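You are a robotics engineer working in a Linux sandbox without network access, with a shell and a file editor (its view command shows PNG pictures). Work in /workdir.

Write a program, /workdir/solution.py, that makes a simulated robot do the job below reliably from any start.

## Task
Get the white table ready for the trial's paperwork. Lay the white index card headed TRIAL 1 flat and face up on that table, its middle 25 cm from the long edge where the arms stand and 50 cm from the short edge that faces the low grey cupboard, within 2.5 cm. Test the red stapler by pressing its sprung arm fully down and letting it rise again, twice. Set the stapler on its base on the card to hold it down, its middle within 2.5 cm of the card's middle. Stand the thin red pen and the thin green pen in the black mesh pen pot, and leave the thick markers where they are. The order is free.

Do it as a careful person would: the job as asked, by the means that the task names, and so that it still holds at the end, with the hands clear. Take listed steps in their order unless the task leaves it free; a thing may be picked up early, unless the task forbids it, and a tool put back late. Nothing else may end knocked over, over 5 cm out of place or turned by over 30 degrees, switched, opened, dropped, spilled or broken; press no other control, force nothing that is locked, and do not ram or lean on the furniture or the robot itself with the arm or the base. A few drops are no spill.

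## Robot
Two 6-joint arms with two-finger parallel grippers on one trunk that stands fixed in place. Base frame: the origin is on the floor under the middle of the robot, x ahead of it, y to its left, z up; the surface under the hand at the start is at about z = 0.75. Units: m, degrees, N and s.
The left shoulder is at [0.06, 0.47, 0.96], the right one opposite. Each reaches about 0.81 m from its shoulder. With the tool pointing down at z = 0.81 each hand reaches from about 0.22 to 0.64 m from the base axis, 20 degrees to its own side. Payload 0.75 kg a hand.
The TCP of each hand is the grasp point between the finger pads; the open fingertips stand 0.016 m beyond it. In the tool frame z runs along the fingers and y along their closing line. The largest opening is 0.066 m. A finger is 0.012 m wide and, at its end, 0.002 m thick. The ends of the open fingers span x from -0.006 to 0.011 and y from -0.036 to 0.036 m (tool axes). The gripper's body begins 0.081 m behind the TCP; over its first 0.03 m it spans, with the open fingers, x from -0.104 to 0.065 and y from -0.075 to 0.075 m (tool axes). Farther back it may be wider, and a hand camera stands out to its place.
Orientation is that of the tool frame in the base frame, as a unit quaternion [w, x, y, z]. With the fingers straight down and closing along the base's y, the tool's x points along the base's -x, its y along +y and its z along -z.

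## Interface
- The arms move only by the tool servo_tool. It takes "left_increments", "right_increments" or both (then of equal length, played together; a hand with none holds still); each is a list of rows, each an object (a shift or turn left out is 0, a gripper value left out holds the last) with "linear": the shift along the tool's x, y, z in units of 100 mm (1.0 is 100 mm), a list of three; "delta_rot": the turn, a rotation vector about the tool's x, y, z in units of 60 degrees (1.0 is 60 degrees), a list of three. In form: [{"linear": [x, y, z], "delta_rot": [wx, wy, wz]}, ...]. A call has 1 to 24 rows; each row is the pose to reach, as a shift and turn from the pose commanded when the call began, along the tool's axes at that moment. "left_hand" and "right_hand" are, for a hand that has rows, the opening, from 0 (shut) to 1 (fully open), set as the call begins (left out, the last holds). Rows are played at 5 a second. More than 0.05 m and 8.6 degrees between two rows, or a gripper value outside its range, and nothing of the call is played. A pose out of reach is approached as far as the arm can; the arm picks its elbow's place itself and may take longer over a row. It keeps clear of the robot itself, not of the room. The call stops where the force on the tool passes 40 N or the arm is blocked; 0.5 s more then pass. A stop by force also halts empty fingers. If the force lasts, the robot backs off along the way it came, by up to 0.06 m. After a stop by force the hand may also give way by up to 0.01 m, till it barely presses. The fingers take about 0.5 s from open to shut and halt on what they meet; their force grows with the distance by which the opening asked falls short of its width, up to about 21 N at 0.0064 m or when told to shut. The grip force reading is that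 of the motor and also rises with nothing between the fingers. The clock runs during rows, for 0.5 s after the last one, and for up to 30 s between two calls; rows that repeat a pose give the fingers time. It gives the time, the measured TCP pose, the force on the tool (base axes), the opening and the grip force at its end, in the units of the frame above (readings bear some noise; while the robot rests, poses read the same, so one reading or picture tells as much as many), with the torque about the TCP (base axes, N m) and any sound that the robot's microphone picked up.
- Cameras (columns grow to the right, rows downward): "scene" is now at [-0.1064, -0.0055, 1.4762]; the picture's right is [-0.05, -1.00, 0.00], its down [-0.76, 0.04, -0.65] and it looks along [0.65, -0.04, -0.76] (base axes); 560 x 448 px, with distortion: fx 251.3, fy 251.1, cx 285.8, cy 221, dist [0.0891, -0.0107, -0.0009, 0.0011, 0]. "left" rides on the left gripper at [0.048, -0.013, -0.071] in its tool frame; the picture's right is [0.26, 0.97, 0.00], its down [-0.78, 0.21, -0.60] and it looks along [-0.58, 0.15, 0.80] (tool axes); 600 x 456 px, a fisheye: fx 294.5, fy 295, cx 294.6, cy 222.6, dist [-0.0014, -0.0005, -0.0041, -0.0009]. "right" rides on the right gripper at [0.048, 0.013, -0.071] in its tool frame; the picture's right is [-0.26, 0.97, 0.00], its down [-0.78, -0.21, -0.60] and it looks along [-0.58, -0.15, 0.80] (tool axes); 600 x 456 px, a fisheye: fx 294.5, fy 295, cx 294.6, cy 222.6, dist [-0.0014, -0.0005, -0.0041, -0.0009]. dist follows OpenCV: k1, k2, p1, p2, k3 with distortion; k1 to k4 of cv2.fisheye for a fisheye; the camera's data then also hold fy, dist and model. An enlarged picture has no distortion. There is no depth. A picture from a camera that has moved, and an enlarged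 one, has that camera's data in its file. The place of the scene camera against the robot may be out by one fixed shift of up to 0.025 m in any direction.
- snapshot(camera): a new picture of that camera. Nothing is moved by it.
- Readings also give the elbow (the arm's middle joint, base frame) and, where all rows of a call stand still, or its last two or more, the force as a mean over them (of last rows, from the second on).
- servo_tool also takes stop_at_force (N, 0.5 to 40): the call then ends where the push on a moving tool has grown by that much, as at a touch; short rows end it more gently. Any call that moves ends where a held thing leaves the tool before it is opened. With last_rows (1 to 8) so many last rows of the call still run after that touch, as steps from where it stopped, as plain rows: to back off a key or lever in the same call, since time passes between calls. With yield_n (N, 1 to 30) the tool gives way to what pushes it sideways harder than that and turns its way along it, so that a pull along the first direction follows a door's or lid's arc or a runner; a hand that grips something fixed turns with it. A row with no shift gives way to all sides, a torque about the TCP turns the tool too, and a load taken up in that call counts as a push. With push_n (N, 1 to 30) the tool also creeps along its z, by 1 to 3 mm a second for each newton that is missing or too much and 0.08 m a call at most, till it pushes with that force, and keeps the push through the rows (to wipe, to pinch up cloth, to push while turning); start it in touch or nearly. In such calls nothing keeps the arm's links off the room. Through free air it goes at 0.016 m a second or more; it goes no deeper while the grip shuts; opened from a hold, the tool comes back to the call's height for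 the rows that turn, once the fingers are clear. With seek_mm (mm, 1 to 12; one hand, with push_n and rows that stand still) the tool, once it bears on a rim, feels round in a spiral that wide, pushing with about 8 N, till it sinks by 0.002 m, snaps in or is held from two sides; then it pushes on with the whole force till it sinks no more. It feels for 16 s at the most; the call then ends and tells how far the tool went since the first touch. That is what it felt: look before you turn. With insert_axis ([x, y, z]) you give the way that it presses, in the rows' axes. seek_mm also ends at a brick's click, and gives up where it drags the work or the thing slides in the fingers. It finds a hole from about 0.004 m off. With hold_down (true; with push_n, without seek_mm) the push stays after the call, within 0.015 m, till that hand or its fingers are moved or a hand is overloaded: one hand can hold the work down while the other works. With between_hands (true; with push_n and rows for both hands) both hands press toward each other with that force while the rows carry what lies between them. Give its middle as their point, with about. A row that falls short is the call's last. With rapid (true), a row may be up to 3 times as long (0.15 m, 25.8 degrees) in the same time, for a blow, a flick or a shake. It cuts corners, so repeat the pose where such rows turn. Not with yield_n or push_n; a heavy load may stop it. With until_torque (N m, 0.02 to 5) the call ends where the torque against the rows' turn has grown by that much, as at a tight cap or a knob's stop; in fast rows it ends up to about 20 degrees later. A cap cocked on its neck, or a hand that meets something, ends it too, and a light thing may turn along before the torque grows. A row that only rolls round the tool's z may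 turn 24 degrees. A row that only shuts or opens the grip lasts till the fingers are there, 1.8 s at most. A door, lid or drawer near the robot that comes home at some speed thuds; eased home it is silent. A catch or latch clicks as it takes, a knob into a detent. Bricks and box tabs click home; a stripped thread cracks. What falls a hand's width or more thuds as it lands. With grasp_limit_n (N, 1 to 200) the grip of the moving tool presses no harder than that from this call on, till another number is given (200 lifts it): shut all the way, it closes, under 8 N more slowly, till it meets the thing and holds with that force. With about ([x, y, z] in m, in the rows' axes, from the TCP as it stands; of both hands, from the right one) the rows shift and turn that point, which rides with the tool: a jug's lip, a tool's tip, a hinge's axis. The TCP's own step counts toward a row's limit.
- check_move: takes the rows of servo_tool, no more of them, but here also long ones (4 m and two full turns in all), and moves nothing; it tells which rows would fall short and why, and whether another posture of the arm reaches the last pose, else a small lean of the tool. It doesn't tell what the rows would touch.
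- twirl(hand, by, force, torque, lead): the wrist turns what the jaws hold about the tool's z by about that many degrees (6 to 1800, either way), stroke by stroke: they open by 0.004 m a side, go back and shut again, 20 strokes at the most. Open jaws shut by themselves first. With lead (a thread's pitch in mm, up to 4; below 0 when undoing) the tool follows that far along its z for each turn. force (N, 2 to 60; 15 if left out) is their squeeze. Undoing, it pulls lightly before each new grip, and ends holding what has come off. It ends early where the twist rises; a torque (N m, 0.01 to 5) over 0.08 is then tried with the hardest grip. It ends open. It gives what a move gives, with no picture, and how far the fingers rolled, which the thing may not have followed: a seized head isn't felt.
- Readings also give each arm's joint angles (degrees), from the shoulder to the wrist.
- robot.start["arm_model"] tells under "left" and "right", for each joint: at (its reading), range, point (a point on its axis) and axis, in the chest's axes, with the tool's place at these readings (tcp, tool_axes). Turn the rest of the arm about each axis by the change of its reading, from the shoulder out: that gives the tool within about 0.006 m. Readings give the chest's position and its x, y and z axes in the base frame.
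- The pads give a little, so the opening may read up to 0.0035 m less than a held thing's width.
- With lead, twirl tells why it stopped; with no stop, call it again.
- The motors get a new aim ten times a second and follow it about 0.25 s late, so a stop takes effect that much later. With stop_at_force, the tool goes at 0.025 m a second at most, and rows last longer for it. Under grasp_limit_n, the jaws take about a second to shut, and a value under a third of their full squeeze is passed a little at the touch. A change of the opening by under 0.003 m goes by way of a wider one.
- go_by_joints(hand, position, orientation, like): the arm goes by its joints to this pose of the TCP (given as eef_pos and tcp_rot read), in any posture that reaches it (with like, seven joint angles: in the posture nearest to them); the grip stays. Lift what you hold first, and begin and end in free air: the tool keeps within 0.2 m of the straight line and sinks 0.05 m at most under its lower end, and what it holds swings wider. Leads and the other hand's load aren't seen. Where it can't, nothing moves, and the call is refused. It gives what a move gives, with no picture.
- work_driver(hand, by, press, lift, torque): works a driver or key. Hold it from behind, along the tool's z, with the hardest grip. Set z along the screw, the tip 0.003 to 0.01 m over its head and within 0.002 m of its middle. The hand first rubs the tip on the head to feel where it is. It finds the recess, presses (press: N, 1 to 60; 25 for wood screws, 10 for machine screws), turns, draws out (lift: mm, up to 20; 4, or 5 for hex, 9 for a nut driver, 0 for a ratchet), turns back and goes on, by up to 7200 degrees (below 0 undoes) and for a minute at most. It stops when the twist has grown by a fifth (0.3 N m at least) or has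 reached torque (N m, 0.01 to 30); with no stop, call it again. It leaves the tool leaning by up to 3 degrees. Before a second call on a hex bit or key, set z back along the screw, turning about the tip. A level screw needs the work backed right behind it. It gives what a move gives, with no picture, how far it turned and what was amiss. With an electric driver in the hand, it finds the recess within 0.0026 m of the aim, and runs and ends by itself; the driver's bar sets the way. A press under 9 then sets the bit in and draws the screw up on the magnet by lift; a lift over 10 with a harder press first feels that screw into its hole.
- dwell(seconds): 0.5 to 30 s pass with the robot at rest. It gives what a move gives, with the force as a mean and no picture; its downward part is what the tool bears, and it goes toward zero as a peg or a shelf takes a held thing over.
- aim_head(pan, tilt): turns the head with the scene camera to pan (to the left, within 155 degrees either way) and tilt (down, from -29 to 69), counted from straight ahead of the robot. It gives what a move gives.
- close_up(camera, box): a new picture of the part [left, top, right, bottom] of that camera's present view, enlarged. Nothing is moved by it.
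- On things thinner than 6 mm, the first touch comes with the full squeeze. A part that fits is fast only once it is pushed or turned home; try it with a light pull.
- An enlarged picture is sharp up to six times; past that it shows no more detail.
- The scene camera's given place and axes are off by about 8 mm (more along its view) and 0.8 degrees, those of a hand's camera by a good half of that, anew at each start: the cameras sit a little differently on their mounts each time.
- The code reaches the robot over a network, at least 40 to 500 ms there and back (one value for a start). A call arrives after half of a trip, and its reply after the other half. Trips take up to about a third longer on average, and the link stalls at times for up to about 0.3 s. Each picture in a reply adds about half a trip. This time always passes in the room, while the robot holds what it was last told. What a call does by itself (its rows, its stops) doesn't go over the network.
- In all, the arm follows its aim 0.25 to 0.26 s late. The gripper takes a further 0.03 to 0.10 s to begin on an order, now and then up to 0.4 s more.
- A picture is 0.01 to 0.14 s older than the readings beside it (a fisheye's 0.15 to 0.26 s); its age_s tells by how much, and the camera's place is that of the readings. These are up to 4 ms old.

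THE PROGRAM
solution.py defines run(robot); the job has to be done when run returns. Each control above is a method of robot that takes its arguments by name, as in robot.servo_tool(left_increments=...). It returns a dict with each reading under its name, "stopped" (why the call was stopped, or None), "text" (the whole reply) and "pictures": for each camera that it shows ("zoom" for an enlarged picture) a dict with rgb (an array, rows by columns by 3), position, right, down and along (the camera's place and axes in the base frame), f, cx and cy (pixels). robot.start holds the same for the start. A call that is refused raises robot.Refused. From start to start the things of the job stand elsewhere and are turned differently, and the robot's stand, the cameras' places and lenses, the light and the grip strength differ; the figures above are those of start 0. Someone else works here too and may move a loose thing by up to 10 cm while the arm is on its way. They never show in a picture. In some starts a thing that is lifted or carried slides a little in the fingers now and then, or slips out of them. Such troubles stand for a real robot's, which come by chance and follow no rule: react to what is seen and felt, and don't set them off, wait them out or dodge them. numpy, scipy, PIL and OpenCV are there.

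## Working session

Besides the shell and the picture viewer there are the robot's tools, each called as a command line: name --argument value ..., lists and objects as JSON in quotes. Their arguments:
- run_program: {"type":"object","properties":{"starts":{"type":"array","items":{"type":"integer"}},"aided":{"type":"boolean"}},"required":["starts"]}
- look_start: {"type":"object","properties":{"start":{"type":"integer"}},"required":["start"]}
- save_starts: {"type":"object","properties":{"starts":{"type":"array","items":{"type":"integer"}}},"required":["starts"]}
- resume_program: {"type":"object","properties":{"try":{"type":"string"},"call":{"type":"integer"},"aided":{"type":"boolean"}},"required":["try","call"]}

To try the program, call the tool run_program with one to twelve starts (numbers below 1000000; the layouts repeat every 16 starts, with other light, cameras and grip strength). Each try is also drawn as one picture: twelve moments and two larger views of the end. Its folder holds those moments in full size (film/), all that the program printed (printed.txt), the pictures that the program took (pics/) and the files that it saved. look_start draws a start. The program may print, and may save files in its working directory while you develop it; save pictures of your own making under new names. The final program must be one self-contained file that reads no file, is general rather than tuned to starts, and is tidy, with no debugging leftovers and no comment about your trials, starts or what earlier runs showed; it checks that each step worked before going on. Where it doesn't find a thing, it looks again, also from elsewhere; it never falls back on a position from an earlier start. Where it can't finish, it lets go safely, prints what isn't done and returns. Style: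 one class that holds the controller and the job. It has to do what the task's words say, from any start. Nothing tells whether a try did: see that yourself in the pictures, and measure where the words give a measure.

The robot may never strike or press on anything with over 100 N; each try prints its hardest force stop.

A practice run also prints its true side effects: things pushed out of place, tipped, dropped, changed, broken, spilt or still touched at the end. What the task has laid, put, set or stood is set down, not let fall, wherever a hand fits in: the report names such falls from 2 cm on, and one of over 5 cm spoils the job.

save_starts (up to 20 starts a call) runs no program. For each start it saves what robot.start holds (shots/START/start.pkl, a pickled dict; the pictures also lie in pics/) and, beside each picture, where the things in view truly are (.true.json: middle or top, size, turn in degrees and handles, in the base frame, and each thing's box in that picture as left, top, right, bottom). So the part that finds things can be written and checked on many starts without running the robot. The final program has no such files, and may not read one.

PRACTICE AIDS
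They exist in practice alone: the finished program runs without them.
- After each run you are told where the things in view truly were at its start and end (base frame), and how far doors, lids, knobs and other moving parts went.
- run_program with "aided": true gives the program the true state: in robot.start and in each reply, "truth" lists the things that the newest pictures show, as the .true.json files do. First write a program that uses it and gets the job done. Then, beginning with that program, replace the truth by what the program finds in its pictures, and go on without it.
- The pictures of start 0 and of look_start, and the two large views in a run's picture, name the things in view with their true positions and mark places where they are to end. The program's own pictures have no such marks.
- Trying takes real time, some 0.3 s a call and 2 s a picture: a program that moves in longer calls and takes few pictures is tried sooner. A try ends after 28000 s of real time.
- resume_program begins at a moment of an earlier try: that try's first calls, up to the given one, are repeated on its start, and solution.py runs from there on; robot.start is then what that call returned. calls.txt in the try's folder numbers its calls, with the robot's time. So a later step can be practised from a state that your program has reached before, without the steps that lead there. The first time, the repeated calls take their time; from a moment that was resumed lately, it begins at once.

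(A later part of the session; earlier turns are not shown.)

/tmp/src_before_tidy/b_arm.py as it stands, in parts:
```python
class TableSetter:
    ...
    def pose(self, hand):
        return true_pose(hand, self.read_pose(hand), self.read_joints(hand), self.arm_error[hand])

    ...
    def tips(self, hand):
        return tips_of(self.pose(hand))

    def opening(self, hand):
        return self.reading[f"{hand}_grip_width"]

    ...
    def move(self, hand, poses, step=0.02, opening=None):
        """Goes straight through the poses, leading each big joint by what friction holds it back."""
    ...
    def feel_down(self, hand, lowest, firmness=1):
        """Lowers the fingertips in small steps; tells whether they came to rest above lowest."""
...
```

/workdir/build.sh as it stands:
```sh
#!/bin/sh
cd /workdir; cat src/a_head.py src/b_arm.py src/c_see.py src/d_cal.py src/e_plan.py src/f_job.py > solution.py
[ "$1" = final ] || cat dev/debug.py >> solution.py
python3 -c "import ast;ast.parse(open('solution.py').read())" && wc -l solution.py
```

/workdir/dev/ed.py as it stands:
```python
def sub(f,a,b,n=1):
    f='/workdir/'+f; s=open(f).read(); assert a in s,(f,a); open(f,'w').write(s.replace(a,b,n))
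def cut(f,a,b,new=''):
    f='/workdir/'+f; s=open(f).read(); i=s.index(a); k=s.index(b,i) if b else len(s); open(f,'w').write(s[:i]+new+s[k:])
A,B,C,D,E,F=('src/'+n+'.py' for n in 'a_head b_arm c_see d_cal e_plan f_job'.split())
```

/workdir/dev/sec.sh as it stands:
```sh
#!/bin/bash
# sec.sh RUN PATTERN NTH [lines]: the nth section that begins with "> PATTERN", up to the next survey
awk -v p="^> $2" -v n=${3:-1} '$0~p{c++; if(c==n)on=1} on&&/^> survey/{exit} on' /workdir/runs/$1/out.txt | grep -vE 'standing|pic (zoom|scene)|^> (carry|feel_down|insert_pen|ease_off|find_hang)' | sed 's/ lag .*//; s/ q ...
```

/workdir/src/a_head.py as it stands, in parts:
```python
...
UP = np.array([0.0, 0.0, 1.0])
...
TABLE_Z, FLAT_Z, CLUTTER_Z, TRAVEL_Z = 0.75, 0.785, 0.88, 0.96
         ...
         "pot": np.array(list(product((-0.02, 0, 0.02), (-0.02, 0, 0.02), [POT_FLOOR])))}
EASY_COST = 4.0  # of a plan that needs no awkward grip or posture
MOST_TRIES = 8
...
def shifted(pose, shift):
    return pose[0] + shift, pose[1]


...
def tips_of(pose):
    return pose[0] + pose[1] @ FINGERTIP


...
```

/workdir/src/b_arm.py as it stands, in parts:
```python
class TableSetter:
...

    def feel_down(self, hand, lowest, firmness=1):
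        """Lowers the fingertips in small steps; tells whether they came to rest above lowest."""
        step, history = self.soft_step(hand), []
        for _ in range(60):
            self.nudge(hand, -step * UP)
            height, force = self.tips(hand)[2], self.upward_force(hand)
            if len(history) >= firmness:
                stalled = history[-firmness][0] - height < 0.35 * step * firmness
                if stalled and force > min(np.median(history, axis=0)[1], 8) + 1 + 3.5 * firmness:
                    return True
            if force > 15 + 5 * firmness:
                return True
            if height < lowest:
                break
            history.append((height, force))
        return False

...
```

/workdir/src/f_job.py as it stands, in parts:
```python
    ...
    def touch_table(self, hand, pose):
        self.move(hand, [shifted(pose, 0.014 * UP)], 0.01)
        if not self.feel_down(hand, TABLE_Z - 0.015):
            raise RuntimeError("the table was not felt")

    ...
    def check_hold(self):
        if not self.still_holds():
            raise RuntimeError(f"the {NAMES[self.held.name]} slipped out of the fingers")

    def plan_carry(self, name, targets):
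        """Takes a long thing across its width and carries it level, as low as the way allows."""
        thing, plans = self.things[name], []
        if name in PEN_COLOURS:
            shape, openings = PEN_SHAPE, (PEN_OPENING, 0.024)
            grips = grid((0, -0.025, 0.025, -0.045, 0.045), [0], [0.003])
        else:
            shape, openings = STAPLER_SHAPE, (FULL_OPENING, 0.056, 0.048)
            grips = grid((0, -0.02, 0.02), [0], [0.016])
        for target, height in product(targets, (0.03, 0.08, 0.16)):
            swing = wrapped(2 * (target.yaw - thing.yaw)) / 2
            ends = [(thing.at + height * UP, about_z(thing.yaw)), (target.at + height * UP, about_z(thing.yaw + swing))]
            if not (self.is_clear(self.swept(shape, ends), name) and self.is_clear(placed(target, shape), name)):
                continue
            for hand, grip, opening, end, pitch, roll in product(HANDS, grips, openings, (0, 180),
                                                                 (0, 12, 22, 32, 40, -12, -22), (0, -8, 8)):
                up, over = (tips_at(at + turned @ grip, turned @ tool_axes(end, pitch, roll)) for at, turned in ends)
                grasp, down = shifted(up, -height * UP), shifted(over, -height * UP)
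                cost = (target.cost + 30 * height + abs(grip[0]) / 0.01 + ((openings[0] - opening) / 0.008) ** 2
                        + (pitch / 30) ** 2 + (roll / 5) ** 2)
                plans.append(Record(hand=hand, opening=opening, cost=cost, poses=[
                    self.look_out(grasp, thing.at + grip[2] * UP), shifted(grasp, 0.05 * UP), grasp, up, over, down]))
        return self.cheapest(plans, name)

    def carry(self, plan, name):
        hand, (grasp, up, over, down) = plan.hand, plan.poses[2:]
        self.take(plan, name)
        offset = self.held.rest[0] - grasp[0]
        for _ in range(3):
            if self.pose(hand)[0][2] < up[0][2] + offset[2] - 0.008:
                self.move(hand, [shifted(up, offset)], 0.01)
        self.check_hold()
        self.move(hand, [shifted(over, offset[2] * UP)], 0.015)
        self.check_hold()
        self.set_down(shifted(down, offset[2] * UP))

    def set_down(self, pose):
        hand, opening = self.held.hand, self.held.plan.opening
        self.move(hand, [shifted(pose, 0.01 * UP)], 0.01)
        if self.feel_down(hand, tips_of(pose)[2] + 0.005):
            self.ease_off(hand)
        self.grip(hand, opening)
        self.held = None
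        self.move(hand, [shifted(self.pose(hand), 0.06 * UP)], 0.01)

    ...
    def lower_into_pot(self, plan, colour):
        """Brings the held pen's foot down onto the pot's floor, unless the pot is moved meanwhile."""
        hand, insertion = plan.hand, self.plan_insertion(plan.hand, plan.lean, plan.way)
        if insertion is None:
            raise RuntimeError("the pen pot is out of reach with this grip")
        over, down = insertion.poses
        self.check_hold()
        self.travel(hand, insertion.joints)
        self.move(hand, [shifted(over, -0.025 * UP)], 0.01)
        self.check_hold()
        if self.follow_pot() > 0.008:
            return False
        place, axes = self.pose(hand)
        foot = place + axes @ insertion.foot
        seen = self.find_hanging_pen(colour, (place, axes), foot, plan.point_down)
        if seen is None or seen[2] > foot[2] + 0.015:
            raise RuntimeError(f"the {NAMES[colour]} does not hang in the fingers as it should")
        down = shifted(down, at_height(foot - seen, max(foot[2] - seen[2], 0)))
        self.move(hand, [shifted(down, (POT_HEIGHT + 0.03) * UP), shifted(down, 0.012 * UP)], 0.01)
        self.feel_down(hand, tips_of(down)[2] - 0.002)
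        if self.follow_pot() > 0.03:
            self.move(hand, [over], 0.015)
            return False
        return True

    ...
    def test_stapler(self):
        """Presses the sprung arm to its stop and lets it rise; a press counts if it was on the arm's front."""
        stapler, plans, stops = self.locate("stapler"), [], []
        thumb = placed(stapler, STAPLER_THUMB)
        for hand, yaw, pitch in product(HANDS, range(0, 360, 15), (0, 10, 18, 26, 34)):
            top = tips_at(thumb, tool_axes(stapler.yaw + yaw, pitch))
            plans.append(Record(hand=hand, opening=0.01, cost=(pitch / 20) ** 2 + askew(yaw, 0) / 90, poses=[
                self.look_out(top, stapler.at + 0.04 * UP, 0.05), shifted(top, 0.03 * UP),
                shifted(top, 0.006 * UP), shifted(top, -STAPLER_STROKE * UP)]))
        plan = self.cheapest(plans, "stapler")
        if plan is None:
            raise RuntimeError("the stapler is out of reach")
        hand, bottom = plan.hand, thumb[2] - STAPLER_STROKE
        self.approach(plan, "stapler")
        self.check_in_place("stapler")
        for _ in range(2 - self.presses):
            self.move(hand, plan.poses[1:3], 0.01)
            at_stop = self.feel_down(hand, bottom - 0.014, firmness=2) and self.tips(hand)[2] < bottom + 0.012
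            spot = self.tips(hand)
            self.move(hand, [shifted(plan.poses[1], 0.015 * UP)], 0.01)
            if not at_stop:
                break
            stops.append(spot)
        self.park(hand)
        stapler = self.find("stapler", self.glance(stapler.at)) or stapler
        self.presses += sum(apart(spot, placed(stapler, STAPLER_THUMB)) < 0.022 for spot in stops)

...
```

```bash
cd /workdir && dev/sec.sh 017_start64 weigh_card_down 1 60; echo; dev/sec.sh 013_start20 weigh_card_down 1 40; cat dev/pics.py; ls runs/017_start64/film
```

```text
> weigh_card_down
> approach {hand=right opening=0.066 cost=2.155 joints=[ 46.957 26.409 74.549 -17.885 65.017 53.599]} stapler
 #254 408s swing r [ 457.5 -122.4 934.9] F [-9.7, -10.9, -0.2] w 0.0101 q [ 47 27 75 -17 65 53] 
 #255 410s move r [ 463.1 -119. 834.4] F [1.6, 2.8, 5.4] w 0.0655
 move err [-1.5 0.7 -1.6]
 find stapler confirm eye 1.47 None 
 #257 pic right
 find stapler confirm eye 0.9 {at=[ 0.521 -0.125 0.75 ] yaw=-0.083 score=0.829} ERR [ 0.6 -6.4] -0
 #258 413s move r [ 525. -120.3 817.5] F [-14.5, -12.6, 1.9] w 0.0655
 move err [2.8 0.2 1.5]
> check_in_place stapler
 #260 416s move r [ 521.5 -121.9 767.7] F [3.0, 3.5, 4.8] w 0.0655
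 move err [-0.6 -1.3 1.7]
> check_in_place stapler
 #262 418s grip r [ 520.5 -122.3 767. ] F [-1.8, -1.3, 5.4] w 0.0308
 ~ arm 0.9
 ~ stapler [0.52, -0.12, 0.767] 0.0 tilt 2 [0.75, 0.783]
 #263 420s move r [ 518.7 -122.5 791.9] F [7.0, 6.3, -11.2] w 0.0335
 ~ arm -0.0
 ~ stapler [0.515, -0.121, 0.78] 0.0 tilt 5 [0.757, 0.803]
 move err [-1.7 -0.3 -5.1]
 #264 424s move r [415.2 -4. 790.9] F [-10.7, -20.5, -0.3] w 0.0335
 ~ stapler [0.411, -0.002, 0.779] -3.0 tilt 6 [0.755, 0.802]
 move err [-3.7 -0.3 -6.1]
> set_down ..
 #265 425s move r [415. -1.2 783.8] F [-11.5, -16.9, 8.2] w 0.0335
 ~ card [0.418, -0.002, 0.753] 87.0 tilt 4 [0.749, 0.757]
 ~ stapler [0.411, 0.0, 0.771] -3.0 tilt 4 [0.75, 0.793]
 move err [-4.2 2.3 6.8]
 #266 426s nudge r [416. -0.5 783.6] F [-10.7, -15.1, 9.6] w 0.0335
 ~ arm 0.6
 #267 428s nudge r [416.9 0.2 781.8] F [-9.5, -14.5, 10.4] w 0.0335
 ~ card [0.42, 0.0, 0.753] 88.0 tilt 4 [0.749, 0.757]
 ~ arm 1.9
 ~ stapler [0.413, 0.002, 0.771] -2.0 tilt 4 [0.75, 0.793]
 #268 429s nudge r [417.1 1.3 779.9] F [-9.6, -14.0, 11.1] w 0.0335
 ~ card [0.422, 0.0, 0.752] 88.0 tilt 2 [0.75, 0.755]
 ~ arm 2.8
 ~ stapler [0.414, 0.003, 0.77] -2.0 tilt 3 [0.751, 0.789]
 #269 430s nudge r [417. 1.9 778.5] F [-7.2, -9.1, 11.8] w 0.0335
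 ~ card [0.423, 0.001, 0.751] 87.0 tilt 0 [0.75, 0.752]
 ~ stapler [0.415, 0.003, 0.768] -3.0 tilt 1 [0.752, 0.785]
 #270 432s nudge r [417.3 2.5 776.8] F [-3.7, -2.7, 12.9] w 0.0335
 ~ arm 4.6
 #271 433s nudge r [418.1 3.2 775.6] F [-3.4, -1.5, 12.2] w 0.0335
 ~ arm 5.8
 ~ stapler [0.417, 0.004, 0.768] -3.0 tilt 1 [0.752, 0.785]
 #272 434s nudge r [418. 3.6 773.4] F [-4.5, -4.8, 15.6] w 0.0335
 ~ arm 7.9
 #273 435s nudge r [418.1 3.9 772.3] F [-5.4, -4.1, 16.0] w 0.0335 q heard: thud
 ~ card [0.425, 0.002, 0.751] 87.0 tilt 0 [0.75, 0.752]
 ~ arm 9.0
 #274 436s nudge r [418.8 4.6 771.9] F [-5.0, -5.3, 17.6] w 0.0331
< feel_down True 0.0s
 #275 438s ease_off r [419.2 5. 772.1] F [2.0, 1.5, 1.0] w 0.0331
 ~ stapler [0.418, 0.006, 0.768] -2.0 tilt 0 [0.752, 0.784]
 #276 440s grip r [419.1 5.1 772.1] F [4.3, 8.0, 0.7] w 0.0659
 ~ arm -0.0
 #277 443s move r [419.9 6.9 833.4] F [0.2, -0.5, -8.4] w 0.0659
 move err [0.7 1.6 1.3]

> weigh_card_down
> approach {hand=right opening=0.066 cost=1.946 joints=[ 49.883 27.763 72.324 -18.339 66.586 55.787]} stapler
 #256 360s swing r [ 436.3 -104.1 934.9] F [-12.3, -14.6, -1.3] w 0.04 q [ 50 28 73 -18 67 55] 
 #257 361s move r [448.4 -99.5 835.2] F [2.4, 4.2, 5.3] w 0.066
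 move err [-2. -1.8 -0.8]
 find stapler confirm eye 1.46 None 
 #259 pic right
 find stapler confirm eye 0.9 {at=[ 0.505 -0.106 0.75 ] yaw=-3.447 score=0.870} ERR [ -0.5 -12.3] -3
 #260 364s move r [507.9 -98.8 811.4] F [-17.0, -16.5, 1.6] w 0.066
 move err [-0. -0.5 -4.6]
 #261 366s move r [511.3 -97.3 771. ] F [3.2, 3.0, 5.4] w 0.066
 move err [3.2 0.8 5. ]
 #262 367s grip r [511.3 -97.3 770.5] F [3.8, 3.1, 6.4] w 0.0317
 #263 370s move r [509.4 -98.4 782.9] F [-2.4, -2.8, -10.7] w 0.0336
 ~ stapler [0.505, -0.095, 0.771] 0.0 tilt 1 [0.754, 0.788]
 move err [-1.6 -0.9 -7.6]
 #264 373s move r [416.1 2.4 784.8] F [-14.1, -24.4, -0.1] w 0.0336
 ~ card [0.404, 0.026, 0.751] 90.0 tilt 0 [0.75, 0.752]
 ~ stapler [0.411, 0.006, 0.772] 0.0 tilt 1 [0.755, 0.789]
 move err [-3. -1.8 -5.7]
> set_down ..
 #265 374s move r [418.3 5.2 781.7] F [-12.6, -21.2, 3.1] w 0.0336
 ~ stapler [0.414, 0.009, 0.769] 0.0 tilt 1 [0.752, 0.786]
 move err [-1. 0.9 1.1]
 #266 375s nudge r [418.9 5.7 780.3] F [-13.7, -21.1, 4.4] w 0.0336
 ~ arm 0.9
 #267 376s nudge r [419.8 7.2 779.6] F [-7.0, -11.7, 7.3] w 0.0336
 ~ card [0.406, 0.029, 0.751] 90.0 tilt 0 [0.75, 0.752]
 ~ stapler [0.415, 0.011, 0.768] 0.0 tilt 0 [0.752, 0.784]
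 #268 377s nudge r [420.3 7.7 779.5] F [-6.5, -11.0, 7.4] w 0.0336
 ~ arm 1.5
 #269 378s nudge r [421.2 8.8 779.4] F [-2.0, -4.1, 8.7] w 0.0336
 #270 379s nudge r [421.8 9. 778.4] F [-10.9, -18.7, 8.9] w 0.0336
 ~ card [0.407, 0.03, 0.752] 90.0 tilt 1 [0.75, 0.754]
 ~ arm 3.4
 ~ stapler [0.417, 0.012, 0.769] 0.0 tilt 2 [0.751, 0.787]
 #271 380s nudge r [422.4 9.2 777.3] F [-13.2, -20.8, 11.7] w 0.0336
 ~ card [0.407, 0.03, 0.752] 90.0 tilt 3 [0.75, 0.755]
 ~ arm 4.8
 #272 381s nudge r [422.9 9.6 777.1] F [-13.6, -20.2, 13.7] w 0.0336
# pics.py RUN n n n ... : montage of those calls' pictures
exec(open('/workdir/dev/lib.py').read())
L=Log(sys.argv[1]); N=list(map(int,sys.argv[2:]))
montage([(L.at(n).pic['rgb'],n) for n in N],min(3,len(N)),440,350)
00_0s.png
01_16s.png
02_41s.png
03_76s.png
04_100s.png
05_132s.png
06_166s.png
07_206s.png
08_253s.png
09_346s.png
10_395s.png
11_455s.png
```

View /workdir/runs/017_start64/film.png

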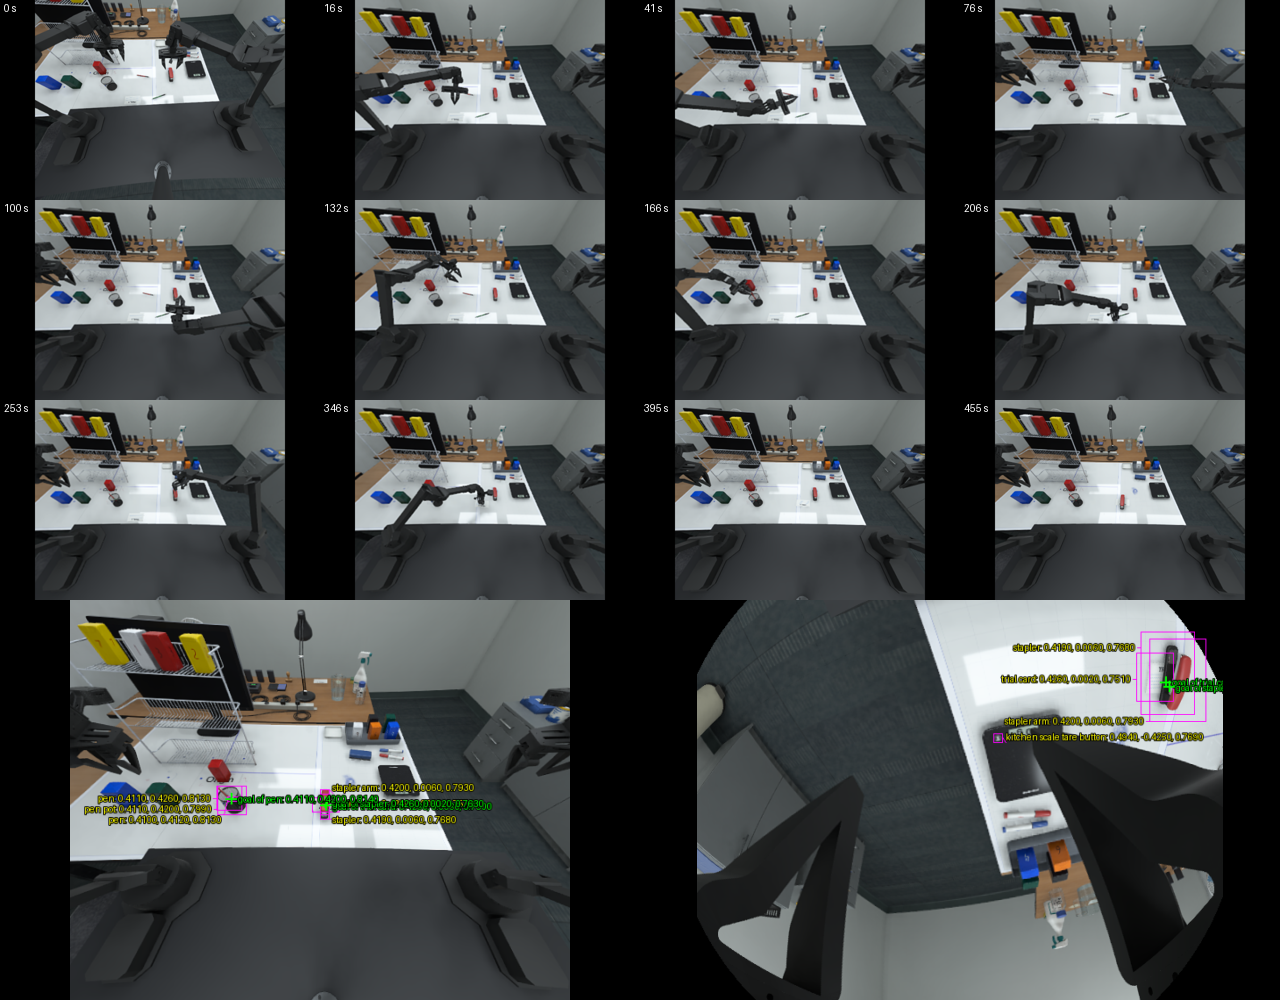

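```bash
cd /workdir && cat > dev/sd.py <<'E'
import sys,glob,re
for d in sorted(sum([glob.glob('/workdir/runs/'+g) for g in sys.argv[1:]],[])):
    L=open(d+'/out.txt').read().split('\n'); on=False; who=''
    for l in L:
        if l.startswith('> carry'): who=l.split()[-1]
        if l.startswith('> set_down'): on=True; row=[]
        elif on:
            m=re.search(r'#\d+ \d+s (\w+) \w tips.* F \[(.*?)\]',l)
            if m and m[1]=='grip': on=False; print(d[-2:],who[0],*row,end=' | ')
            elif m and m[1]!='ease_off': row.append(round(eval(m[2])[2]))
            elif '~ arm' in l: row.append('a'+l.split()[-1])
E
python3 dev/sd.py '014_*' '015_*' '016_*' '017_*'
```

```text
18 g 4 4 5 4 | 18 s 3 4 4 4 | 23 g 5 4 6 | 23 s 3 4 4 4 | 24 s 1 3 6 9 | 25 g 5 5 4 5 | 25 s 3 3 6 | 26 g 4 5 4 5 | 26 s 2 3 3 3 5 a0.7 | 27 g 4 5 5 6 | 27 s 2 2 4 4 6 8 | 28 s 2 2 | 29 g 4 5 5 | 29 s 2 3 4 | 30 g 4 5 5 | 30 s 2 3 3 4 6 | 31 g 4 5 6 5 | 31 s 3 4 5 4 5 | 28 s 4 4 3 | 32 s 2 3 3 | 33 s 4 5 7 6 9 | 34 g 4 5 5 4 | 34 s 3 3 | 35 g 5 3 5 | 35 s 3 4 4 6 a1.4 | 36 g 4 5 5 5 | 36 s 3 3 | 37 s 4 4 3 | 38 s 1 4 2 3 | 39 g 5 6 | 39 s 3 3 4 3 | 40 s 3 2 3 6 6 a1.1 | 41 g 6 5 | 41 s 3 4 4 4 | 42 g 5 5 4 | 42 s 3 3 3 | 43 g 6 5 5 5 | 43 s 4 4 4 | 44 s 2 3 4 | 45 g 5 4 6 | 45 s 2 1 3 4 | 46 g 6 6 5 | 46 s 2 2 3 3 3 | 47 g 6 5 5 5 | 47 s 4 5 4 6 | 48 s 3 2 3 3 | 49 s 5 5 6 7 | 50 g 4 4 6 4 | 50 s 3 4 | 51 g 4 5 4 | 51 s 3 2 3 4 | 52 g 5 4 5 5 | 52 s 3 2 4 3 | 53 s 2 3 3 | 54 s 2 3 | 54 s 3 3 4 | 55 g 6 4 5 | 55 s 3 4 3 | 56 s 3 2 3 5 | 57 g 5 6 5 | 57 s 5 3 5 | 58 g 5 4 5 | 58 s 3 3 4 | 59 g 5 4 5 5 | 59 s 3 3 3 4 | 60 s 3 3 4 3 | 61 g 6 6 5 | 61 s 3 4 5 | 62 g 5 5 5 | 62 s 3 3 | 63 g 7 4 5 5 | 63 s 5 5 4 | 64 s 8 10 a0.6 10 a1.9 11 a2.8 12 13 a4.6 12 a5.8 16 a7.9 16 a9.0 18 | 65 s 5 4 4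 4 | 66 g 5 4 6 | 66 s 3 4 3 | 
```

```bash
cd /workdir && python3 - <<'E'
exec(open('dev/ed.py').read())
sub(B,"def feel_down(self, hand, lowest, firmness=1):","def feel_down(self, hand, lowest, most_force, firmness=1):")
sub(B,"if force > 15 + 5 * firmness:","if force > most_force:")
sub(F,"self.feel_down(hand, TABLE_Z - 0.015)","self.feel_down(hand, TABLE_Z - 0.015, TOUCH_FORCE)")
sub(F,"self.feel_down(hand, tips_of(down)[2] - 0.002)","self.feel_down(hand, tips_of(down)[2] - 0.002, TOUCH_FORCE)")
sub(F,"""            at_stop = self.feel_down(hand, bottom - 0.014, firmness=2) and self.tips(hand)[2] < bottom + 0.012
            spot = self.tips(hand)
            self.move(hand, [shifted(plan.poses[1], 0.015 * UP)], 0.01)
            if not at_stop:
""","""            halted = self.feel_down(hand, bottom - 0.014, PRESS_FORCE, firmness=2)
            spot = self.tips(hand)
            self.move(hand, [shifted(plan.poses[1], 0.015 * UP)], 0.01)
            if not halted or spot[2] > bottom + 0.012:
""")
sub(A,"""EASY_COST = 4.0""","""SET_DOWN_FORCE, TOUCH_FORCE, PRESS_FORCE = 9.0, 20.0, 25.0  # most N as read, the joints' friction included
EASY_COST = 4.0""")
sub(F,"""    def plan_carry(self""","""    def sag(self):
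        \"\"\"How much higher the hand has to go once a thing has slid down from the soft pads to the hard tips.\"\"\"
        return (0.01 if self.opening(self.held.hand) > self.held.width + 0.001 else 0.0) * UP

    def plan_carry(self""")
sub(F,"""            if self.pose(hand)[0][2] < up[0][2] + offset[2] - 0.008:
                self.move(hand, [shifted(up, offset)], 0.01)
        self.check_hold()
        self.move(hand, [shifted(over, offset[2] * UP)], 0.015)
""","""            lifted = shifted(up, offset + self.sag())
            if self.pose(hand)[0][2] < lifted[0][2] - 0.008:
                self.move(hand, [lifted], 0.01)
        self.check_hold()
        self.move(hand, [shifted(over, offset[2] * UP + self.sag())], 0.015)
""")
sub(F,"""        hand, opening = self.held.hand, self.held.plan.opening
        self.move(hand, [shifted(pose, 0.01 * UP)], 0.01)
        if self.feel_down(hand, tips_of(pose)[2] + 0.005):
""","""        hand, opening, pose = self.held.hand, self.held.plan.opening, shifted(pose, self.sag())
        self.move(hand, [shifted(pose, 0.01 * UP)], 0.01)
        if self.feel_down(hand, tips_of(pose)[2] + 0.005, SET_DOWN_FORCE):
""")
E
grep -n feel_down src/*.py; ./build.sh
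```

```text
src/b_arm.py:121:    def feel_down(self, hand, lowest, most_force, firmness=1):
src/f_job.py:14:        if not self.feel_down(hand, TABLE_Z - 0.015, TOUCH_FORCE):
src/f_job.py:86:        if self.feel_down(hand, tips_of(pose)[2] + 0.005, SET_DOWN_FORCE):
src/f_job.py:187:        self.feel_down(hand, tips_of(down)[2] - 0.002, TOUCH_FORCE)
src/f_job.py:231:            halted = self.feel_down(hand, bottom - 0.014, PRESS_FORCE, firmness=2)
1509 solution.py
```

run_program --starts '[64,67,68,69,70,71,72,73,74,75,76,77]' --aided true

```text
start 64: the program ran to its end; ended at 461 s after 289 calls; force stops 0; side effects: none; picture: runs/018_start64/film.png
truly, at the start (base frame, m): trial card middle [0.268, 0.23, 0.751], turned 90.0 degrees; work table top [0.43, 0.31, 0.75], turned 0.0 degrees; stapler arm middle [0.517, -0.121, 0.791], turned to -0.0 degrees (shut 0.0, open 9.0); stapler middle [0.516, -0.121, 0.766], turned 0.0 degrees; pen middle [0.523, 0.147, 0.755], turned -104.0 degrees; pen pot middle [0.412, 0.42, 0.799], turned 66.0 degrees; pen middle [0.286, -0.001, 0.755], turned -71.0 degrees; block middle [0.593, 0.535, 0.802], turned 0.0 degrees
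truly, at the end (base frame, m): trial card middle [0.417, -0.002, 0.751], turned 86.0 degrees; work table top [0.43, 0.31, 0.75], turned 0.0 degrees; stapler arm middle [0.421, 0.002, 0.793], turned to -0.0 degrees (shut 0.0, open 9.0); stapler middle [0.42, 0.002, 0.768], turned -6.0 degrees; pen middle [0.415, 0.396, 0.822], turned 99.0 degrees; pen pot middle [0.412, 0.42, 0.799], turned 66.0 degrees; pen middle [0.408, 0.426, 0.812], turned -103.0 degrees; kitchen scale tare button middle [0.494, -0.425, 0.769], slid to -0.0 (shut 0.0, open 0.002)
truly, parts that move: stapler arm turns from 0 (shut) to 9 (open) degrees: -0 at the start, -0 to 9 on the way, -0 at the end; kitchen scale tare button slides from 0 (shut) to 2 (open) mm: -0 at the start, -0 to -0 on the way, -0 at the end
Looking again: the stapler has been moved

start 67: the program ran to its end; ended at 391 s after 278 calls; force stops 0; side effects: none; picture: runs/018_start67/film.png
truly, at the start (base frame, m): trial card middle [0.28, 0.14, 0.751], turned 90.0 degrees; work table top [0.43, 0.31, 0.75], turned 0.0 degrees; stapler arm middle [0.503, -0.214, 0.791], turned to -0.0 degrees (shut 0.0, open 9.0); stapler middle [0.502, -0.214, 0.766], turned 0.0 degrees; pen middle [0.396, 0.205, 0.755], turned 128.0 degrees; pen pot middle [0.572, 0.154, 0.799], turned 61.0 degrees; pen middle [0.293, -0.284, 0.755], turned -128.0 degrees; kitchen scale tare button middle [0.494, -0.425, 0.769], slid to -0.0 (shut 0.0, open 0.002); kitchen scale middle [0.58, -0.37, 0.759], turned -90.0 degrees
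truly, at the end (base frame, m): trial card middle [0.413, 0.003, 0.751], turned 86.0 degrees; work table top [0.43, 0.31, 0.75], turned 0.0 degrees; stapler arm middle [0.416, 0.006, 0.793], turned to -0.0 degrees (shut 0.0, open 9.0); stapler middle [0.415, 0.006, 0.768], turned -4.0 degrees; pen middle [0.551, 0.161, 0.822], turned -23.0 degrees; pen pot middle [0.572, 0.154, 0.799], turned 61.0 degrees; pen middle [0.596, 0.142, 0.823], turned 140.0 degrees; block middle [0.432, 0.622, 0.803], turned 1.0 degrees; kitchen scale tare button middle [0.494, -0.425, 0.769], slid to -0.0 (shut 0.0, open 0.002)
truly, parts that move: stapler arm turns from 0 (shut) to 9 (open) degrees: -0 at the start, -0 to 9 on the way, -0 at the end; kitchen scale tare button slides from 0 (shut) to 2 (open) mm: -0 at the start, -0 to -0 on the way, -0 at the end

start 68: the program ran to its end; ended at 413 s after 289 calls; force stops 0; side effects: none; picture: runs/018_start68/film.png
truly, at the start (base frame, m): trial card middle [0.237, 0.07, 0.751], turned 90.0 degrees; work table top [0.43, 0.31, 0.75], turned 0.0 degrees; stapler arm middle [0.505, -0.095, 0.791], turned to -0.0 degrees (shut 0.0, open 9.0); stapler middle [0.504, -0.095, 0.766], turned 0.0 degrees; pen middle [0.526, 0.249, 0.755], turned -175.0 degrees; pen pot middle [0.56, 0.154, 0.799], turned -1.0 degrees; pen middle [0.357, -0.154, 0.755], turned 54.0 degrees; block middle [0.593, 0.454, 0.802], turned 0.0 degrees
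truly, at the end (base frame, m): trial card middle [0.419, 0.005, 0.751], turned 89.0 degrees; work table top [0.43, 0.31, 0.75], turned 0.0 degrees; stapler arm middle [0.42, 0.007, 0.793], turned to -0.0 degrees (shut 0.0, open 9.0); stapler middle [0.418, 0.007, 0.768], turned -2.0 degrees; pen middle [0.547, 0.175, 0.823], turned 102.0 degrees; pen pot middle [0.56, 0.154, 0.799], turned -1.0 degrees; pen middle [0.569, 0.134, 0.822], turned -88.0 degrees; block middle [0.432, 0.627, 0.803], turned 1.0 degrees
truly, parts that move: stapler arm turns from 0 (shut) to 9 (open) degrees: -0 at the start, -0 to 9 on the way, -0 at the end; kitchen scale tare button slides from 0 (shut) to 2 (open) mm: -0 at the start, -0 to -0 on the way, -0 at the end
Looking again: the green pen has been moved

start 69: the program ran to its end; ended at 393 s after 244 calls; force stops 0; side effects: none; picture: runs/018_start69/film.png
truly, at the start (base frame, m): trial card middle [0.334, 0.101, 0.751], turned 90.0 degrees; work table top [0.43, 0.31, 0.75], turned 0.0 degrees; stapler arm middle [0.631, -0.137, 0.791], turned to -0.0 degrees (shut 0.0, open 9.0); stapler middle [0.63, -0.137, 0.766], turned 0.0 degrees; pen middle [0.616, 0.185, 0.755], turned 156.0 degrees; pen pot middle [0.619, 0.292, 0.799], turned 134.0 degrees; pen middle [0.233, -0.117, 0.755], turned 79.0 degrees; kitchen scale tare button middle [0.494, -0.425, 0.769], slid to -0.0 (shut 0.0, open 0.002); kitchen scale middle [0.58, -0.37, 0.759], turned -90.0 degrees
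truly, at the end (base frame, m): trial card middle [0.418, 0.001, 0.751], turned 90.0 degrees; work table top [0.43, 0.31, 0.75], turned 0.0 degrees; stapler arm middle [0.416, 0.004, 0.793], turned to -0.0 degrees (shut 0.0, open 9.0); stapler middle [0.415, 0.004, 0.768], turned 0.0 degrees; pen middle [0.623, 0.288, 0.813], turned -18.0 degrees; pen pot middle [0.619, 0.292, 0.799], turned 134.0 degrees; pen middle [0.633, 0.303, 0.817], turned -36.0 degrees; block middle [0.432, 0.609, 0.803], turned 1.0 degrees; kitchen scale tare button middle [0.494, -0.425, 0.769], slid to -0.0 (shut 0.0, open 0.002)
truly, parts that move: stapler arm turns from 0 (shut) to 9 (open) degrees: -0 at the start, -0 to 9 on the way, -0 at the end; kitchen scale tare button slides from 0 (shut) to 2 (open) mm: -0 at the start, -0 to -0 on the way, -0 at the end

start 70: the program ran to its end; ended at 428 s after 243 calls; force stops 0; side effects: none; picture: runs/018_start70/film.png
truly, at the start (base frame, m): trial card middle [0.259, 0.16, 0.751], turned 90.0 degrees; work table top [0.43, 0.31, 0.75], turned 0.0 degrees; stapler arm middle [0.457, -0.145, 0.791], turned to -0.0 degrees (shut 0.0, open 9.0); stapler middle [0.456, -0.145, 0.766], turned 0.0 degrees; pen middle [0.566, 0.124, 0.755], turned 108.0 degrees; pen pot middle [0.581, 0.403, 0.799], turned 116.0 degrees; pen middle [0.306, -0.019, 0.755], turned 64.0 degrees; kitchen scale tare button middle [0.494, -0.425, 0.769], slid to -0.0 (shut 0.0, open 0.002)
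truly, at the end (base frame, m): trial card middle [0.413, 0.003, 0.751], turned 90.0 degrees; work table top [0.43, 0.31, 0.75], turned 0.0 degrees; stapler arm middle [0.411, 0.004, 0.793], turned to -0.0 degrees (shut 0.0, open 9.0); stapler middle [0.409, 0.004, 0.768], turned -1.0 degrees; pen middle [0.601, 0.389, 0.821], turned -35.0 degrees; pen pot middle [0.581, 0.403, 0.799], turned 116.0 degrees; pen middle [0.6, 0.401, 0.82], turned -37.0 degrees; kitchen scale tare button middle [0.494, -0.425, 0.769], slid to -0.0 (shut 0.0, open 0.002); block middle [0.432, 0.698, 0.803], turned 1.0 degrees
truly, parts that move: stapler arm turns from 0 (shut) to 9 (open) degrees: -0 at the start, -0 to 9 on the way, -0 at the end; kitchen scale tare button slides from 0 (shut) to 2 (open) mm: -0 at the start, -0 to -0 on the way, -0 at the end; table monitor power key slides from 0 (shut) to 2 (open) mm: -0 at the start, -0 to -0 on the way, -0 at the end

start 71: the program ran to its end; ended at 535 s after 317 calls; force stops 0; side effects: none; picture: runs/018_start71/film.png
truly, at the start (base frame, m): trial card middle [0.26, 0.218, 0.751], turned 90.0 degrees; work table top [0.48, 0.31, 0.75], turned 0.0 degrees; stapler arm middle [0.433, -0.112, 0.791], turned to -0.0 degrees (shut 0.0, open 9.0); stapler middle [0.432, -0.112, 0.766], turned 0.0 degrees; pen middle [0.4, 0.25, 0.755], turned -46.0 degrees; pen pot middle [0.401, 0.385, 0.799], turned 17.0 degrees; pen middle [0.281, -0.258, 0.755], turned 32.0 degrees; block middle [0.569, 0.485, 0.802], turned 0.0 degrees
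truly, at the end (base frame, m): trial card middle [0.469, -0.002, 0.751], turned 89.0 degrees; work table top [0.48, 0.31, 0.75], turned 0.0 degrees; stapler arm middle [0.467, 0.0, 0.793], turned to -0.0 degrees (shut 0.0, open 9.0); stapler middle [0.466, 0.0, 0.768], turned -1.0 degrees; pen middle [0.421, 0.376, 0.821], turned 6.0 degrees; pen pot middle [0.401, 0.385, 0.799], turned 17.0 degrees; pen middle [0.405, 0.408, 0.822], turned 77.0 degrees; block middle [0.408, 0.657, 0.803], turned 1.0 degrees
truly, parts that move: stapler arm turns from 0 (shut) to 9 (open) degrees: -0 at the start, -0 to 9 on the way, -0 at the end; kitchen scale tare button slides from 0 (shut) to 2 (open) mm: -0 at the start, -0 to -0 on the way, -0 at the end

start 72: the program ran to its end; ended at 352 s after 255 calls; force stops 0; side effects: none; picture: runs/018_start72/film.png
truly, at the start (base frame, m): trial card middle [0.372, 0.067, 0.751], turned 90.0 degrees; work table top [0.38, 0.31, 0.75], turned 0.0 degrees; stapler arm middle [0.52, -0.216, 0.791], turned to -0.0 degrees (shut 0.0, open 9.0); stapler middle [0.519, -0.216, 0.766], turned 0.0 degrees; pen middle [0.549, 0.09, 0.755], turned -84.0 degrees; pen pot middle [0.466, 0.242, 0.799], turned -3.0 degrees; pen middle [0.37, -0.148, 0.755], turned -104.0 degrees
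truly, at the end (base frame, m): trial card middle [0.37, 0.0, 0.751], turned 91.0 degrees; work table top [0.38, 0.31, 0.75], turned 0.0 degrees; stapler arm middle [0.369, 0.001, 0.793], turned to -0.0 degrees (shut 0.0, open 9.0); stapler middle [0.367, 0.001, 0.768], turned -1.0 degrees; pen middle [0.452, 0.26, 0.822], turned -80.0 degrees; pen pot middle [0.465, 0.242, 0.799], turned -2.0 degrees; pen middle [0.47, 0.252, 0.813], turned -63.0 degrees; block middle [0.382, 0.563, 0.803], turned 1.0 degrees; kitchen scale tare button middle [0.444, -0.425, 0.769], slid to -0.0 (shut 0.0, open 0.002); block middle [0.38, 0.719, 0.804], turned 3.0 degrees
truly, parts that move: stapler arm turns from 0 (shut) to 9 (open) degrees: -0 at the start, -0 to 9 on the way, -0 at the end; kitchen scale tare button slides from 0 (shut) to 2 (open) mm: -0 at the start, -0 to -0 on the way, -0 at the end
Looking again: stopped in row 10 (left hand): the held thing left the tool; the commanded pose is now the measured one

start 73: the program ran to its end; ended at 445 s after 275 calls; force stops 0; side effects: none; picture: runs/018_start73/film.png
truly, at the start (base frame, m): trial card middle [0.383, 0.019, 0.751], turned 90.0 degrees; work table top [0.48, 0.36, 0.75], turned 0.0 degrees; stapler arm middle [0.544, -0.079, 0.791], turned to -0.0 degrees (shut 0.0, open 9.0); stapler middle [0.543, -0.079, 0.766], turned 0.0 degrees; pen middle [0.433, 0.192, 0.755], turned 21.0 degrees; pen pot middle [0.614, 0.314, 0.799], turned 65.0 degrees; pen middle [0.27, -0.131, 0.755], turned -74.0 degrees
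truly, at the end (base frame, m): trial card middle [0.466, 0.047, 0.751], turned 90.0 degrees; work table top [0.48, 0.36, 0.75], turned 0.0 degrees; stapler arm middle [0.46, 0.05, 0.793], turned to -0.0 degrees (shut 0.0, open 9.0); stapler middle [0.459, 0.05, 0.768], turned 19.0 degrees; pen middle [0.597, 0.329, 0.822], turned -52.0 degrees; pen pot middle [0.614, 0.314, 0.799], turned 65.0 degrees; pen middle [0.637, 0.305, 0.823], turned 153.0 degrees
truly, parts that move: stapler arm turns from 0 (shut) to 9 (open) degrees: -0 at the start, -0 to 9 on the way, -0 at the end; kitchen scale tare button slides from 0 (shut) to 2 (open) mm: -0 at the start, -0 to -0 on the way, -0 at the end

start 74: the program ran to its end; ended at 530 s after 304 calls; force stops 0; side effects: none; picture: runs/018_start74/film.png
truly, at the start (base frame, m): trial card middle [0.215, 0.154, 0.751], turned 90.0 degrees; work table top [0.43, 0.26, 0.75], turned 0.0 degrees; stapler arm middle [0.421, -0.179, 0.791], turned to -0.0 degrees (shut 0.0, open 9.0); stapler middle [0.42, -0.179, 0.766], turned 0.0 degrees; pen middle [0.351, 0.143, 0.755], turned 149.0 degrees; pen pot middle [0.548, 0.244, 0.799], turned 77.0 degrees; pen middle [0.292, -0.289, 0.755], turned 128.0 degrees; block middle [0.559, 0.435, 0.802], turned 0.0 degrees
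truly, at the end (base frame, m): trial card middle [0.42, -0.047, 0.751], turned 88.0 degrees; work table top [0.43, 0.26, 0.75], turned 0.0 degrees; stapler arm middle [0.424, -0.041, 0.793], turned to -0.0 degrees (shut 0.0, open 9.0); stapler middle [0.422, -0.041, 0.768], turned -4.0 degrees; pen middle [0.542, 0.243, 0.813], turned -24.0 degrees; pen pot middle [0.548, 0.244, 0.799], turned 77.0 degrees; pen middle [0.542, 0.267, 0.822], turned 129.0 degrees; block middle [0.398, 0.607, 0.803], turned 1.0 degrees; kitchen scale tare button middle [0.494, -0.475, 0.769], slid to -0.0 (shut 0.0, open 0.002)
truly, parts that move: stapler arm turns from 0 (shut) to 9 (open) degrees: -0 at the start, -0 to 9 on the way, -0 at the end; kitchen scale tare button slides from 0 (shut) to 2 (open) mm: -0 at the start, -0 to -0 on the way, -0 at the end

start 75: the program ran to its end; ended at 428 s after 309 calls; force stops 0; side effects: none; picture: runs/018_start75/film.png
truly, at the start (base frame, m): trial card middle [0.212, 0.135, 0.751], turned 90.0 degrees; work table top [0.43, 0.31, 0.75], turned 0.0 degrees; stapler arm middle [0.589, -0.173, 0.791], turned to -0.0 degrees (shut 0.0, open 9.0); stapler middle [0.588, -0.173, 0.766], turned 0.0 degrees; pen middle [0.508, 0.167, 0.755], turned 162.0 degrees; pen pot middle [0.579, 0.288, 0.799], turned -70.0 degrees; pen middle [0.275, -0.316, 0.755], turned 170.0 degrees; kitchen scale tare button middle [0.494, -0.425, 0.769], slid to -0.0 (shut 0.0, open 0.002); kitchen scale middle [0.58, -0.37, 0.759], turned -90.0 degrees; block middle [0.593, 0.423, 0.802], turned 0.0 degrees
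truly, at the end (base frame, m): trial card middle [0.418, -0.003, 0.751], turned 93.0 degrees; work table top [0.43, 0.31, 0.75], turned 0.0 degrees; stapler arm middle [0.417, 0.002, 0.793], turned to -0.0 degrees (shut 0.0, open 9.0); stapler middle [0.416, 0.002, 0.768], turned 2.0 degrees; pen middle [0.574, 0.263, 0.823], turned -91.0 degrees; pen pot middle [0.579, 0.288, 0.799], turned -70.0 degrees; pen middle [0.604, 0.283, 0.822], turned 175.0 degrees; block middle [0.432, 0.596, 0.803], turned 1.0 degrees; kitchen scale tare button middle [0.494, -0.425, 0.769], slid to -0.0 (shut 0.0, open 0.002)
truly, parts that move: stapler arm turns from 0 (shut) to 9 (open) degrees: -0 at the start, -0 to 9 on the way, -0 at the end; kitchen scale tare button slides from 0 (shut) to 2 (open) mm: -0 at the start, -0 to -0 on the way, -0 at the end

start 76: the program ran to its end; ended at 383 s after 270 calls; force stops 0; side effects: none; picture: runs/018_start76/film.png
truly, at the start (base frame, m): trial card middle [0.248, 0.136, 0.751], turned 90.0 degrees; work table top [0.48, 0.31, 0.75], turned 0.0 degrees; stapler arm middle [0.492, -0.197, 0.791], turned to -0.0 degrees (shut 0.0, open 9.0); stapler middle [0.491, -0.197, 0.766], turned 0.0 degrees; pen middle [0.591, 0.176, 0.755], turned -151.0 degrees; pen pot middle [0.523, 0.454, 0.799], turned -20.0 degrees; pen middle [0.355, -0.197, 0.755], turned 81.0 degrees
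truly, at the end (base frame, m): trial card middle [0.468, -0.002, 0.751], turned 91.0 degrees; work table top [0.48, 0.31, 0.75], turned 0.0 degrees; stapler arm middle [0.467, -0.004, 0.793], turned to -0.0 degrees (shut 0.0, open 9.0); stapler middle [0.466, -0.004, 0.768], turned 0.0 degrees; pen middle [0.544, 0.443, 0.823], turned 3.0 degrees; pen pot middle [0.523, 0.454, 0.799], turned -20.0 degrees; pen middle [0.537, 0.47, 0.821], turned 46.0 degrees
truly, parts that move: stapler arm turns from 0 (shut) to 9 (open) degrees: -0 at the start, -0 to 9 on the way, -0 at the end; kitchen scale tare button slides from 0 (shut) to 2 (open) mm: -0 at the start, -0 to -0 on the way, -0 at the end

start 77: the program ran to its end; ended at 486 s after 302 calls; force stops 0; side effects: none; picture: runs/018_start77/film.png
truly, at the start (base frame, m): trial card middle [0.35, 0.075, 0.751], turned 90.0 degrees; work table top [0.43, 0.26, 0.75], turned 0.0 degrees; stapler arm middle [0.492, -0.156, 0.791], turned to -0.0 degrees (shut 0.0, open 9.0); stapler middle [0.491, -0.156, 0.766], turned 0.0 degrees; pen middle [0.53, -0.047, 0.755], turned -99.0 degrees; pen pot middle [0.601, 0.156, 0.799], turned 56.0 degrees; pen middle [0.33, -0.238, 0.755], turned 41.0 degrees; kitchen scale tare button middle [0.494, -0.475, 0.769], slid to -0.0 (shut 0.0, open 0.002)
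truly, at the end (base frame, m): trial card middle [0.42, -0.047, 0.751], turned 90.0 degrees; work table top [0.43, 0.26, 0.75], turned 0.0 degrees; stapler arm middle [0.418, -0.047, 0.793], turned to -0.0 degrees (shut 0.0, open 9.0); stapler middle [0.416, -0.047, 0.768], turned 0.0 degrees; pen middle [0.595, 0.166, 0.816], turned -60.0 degrees; pen pot middle [0.601, 0.156, 0.799], turned 56.0 degrees; pen middle [0.599, 0.148, 0.813], turned 13.0 degrees; block middle [0.432, 0.578, 0.803], turned 1.0 degrees; kitchen scale tare button middle [0.494, -0.475, 0.769], slid to -0.0 (shut 0.0, open 0.002)
truly, parts that move: stapler arm turns from 0 (shut) to 9 (open) degrees: -0 at the start, -0 to 9 on the way, -0 at the end; kitchen scale tare button slides from 0 (shut) to 2 (open) mm: -0 at the start, -0 to -0 on the way, -0 at the end
Looking again: the green pen does not hang in the fingers as it should
```

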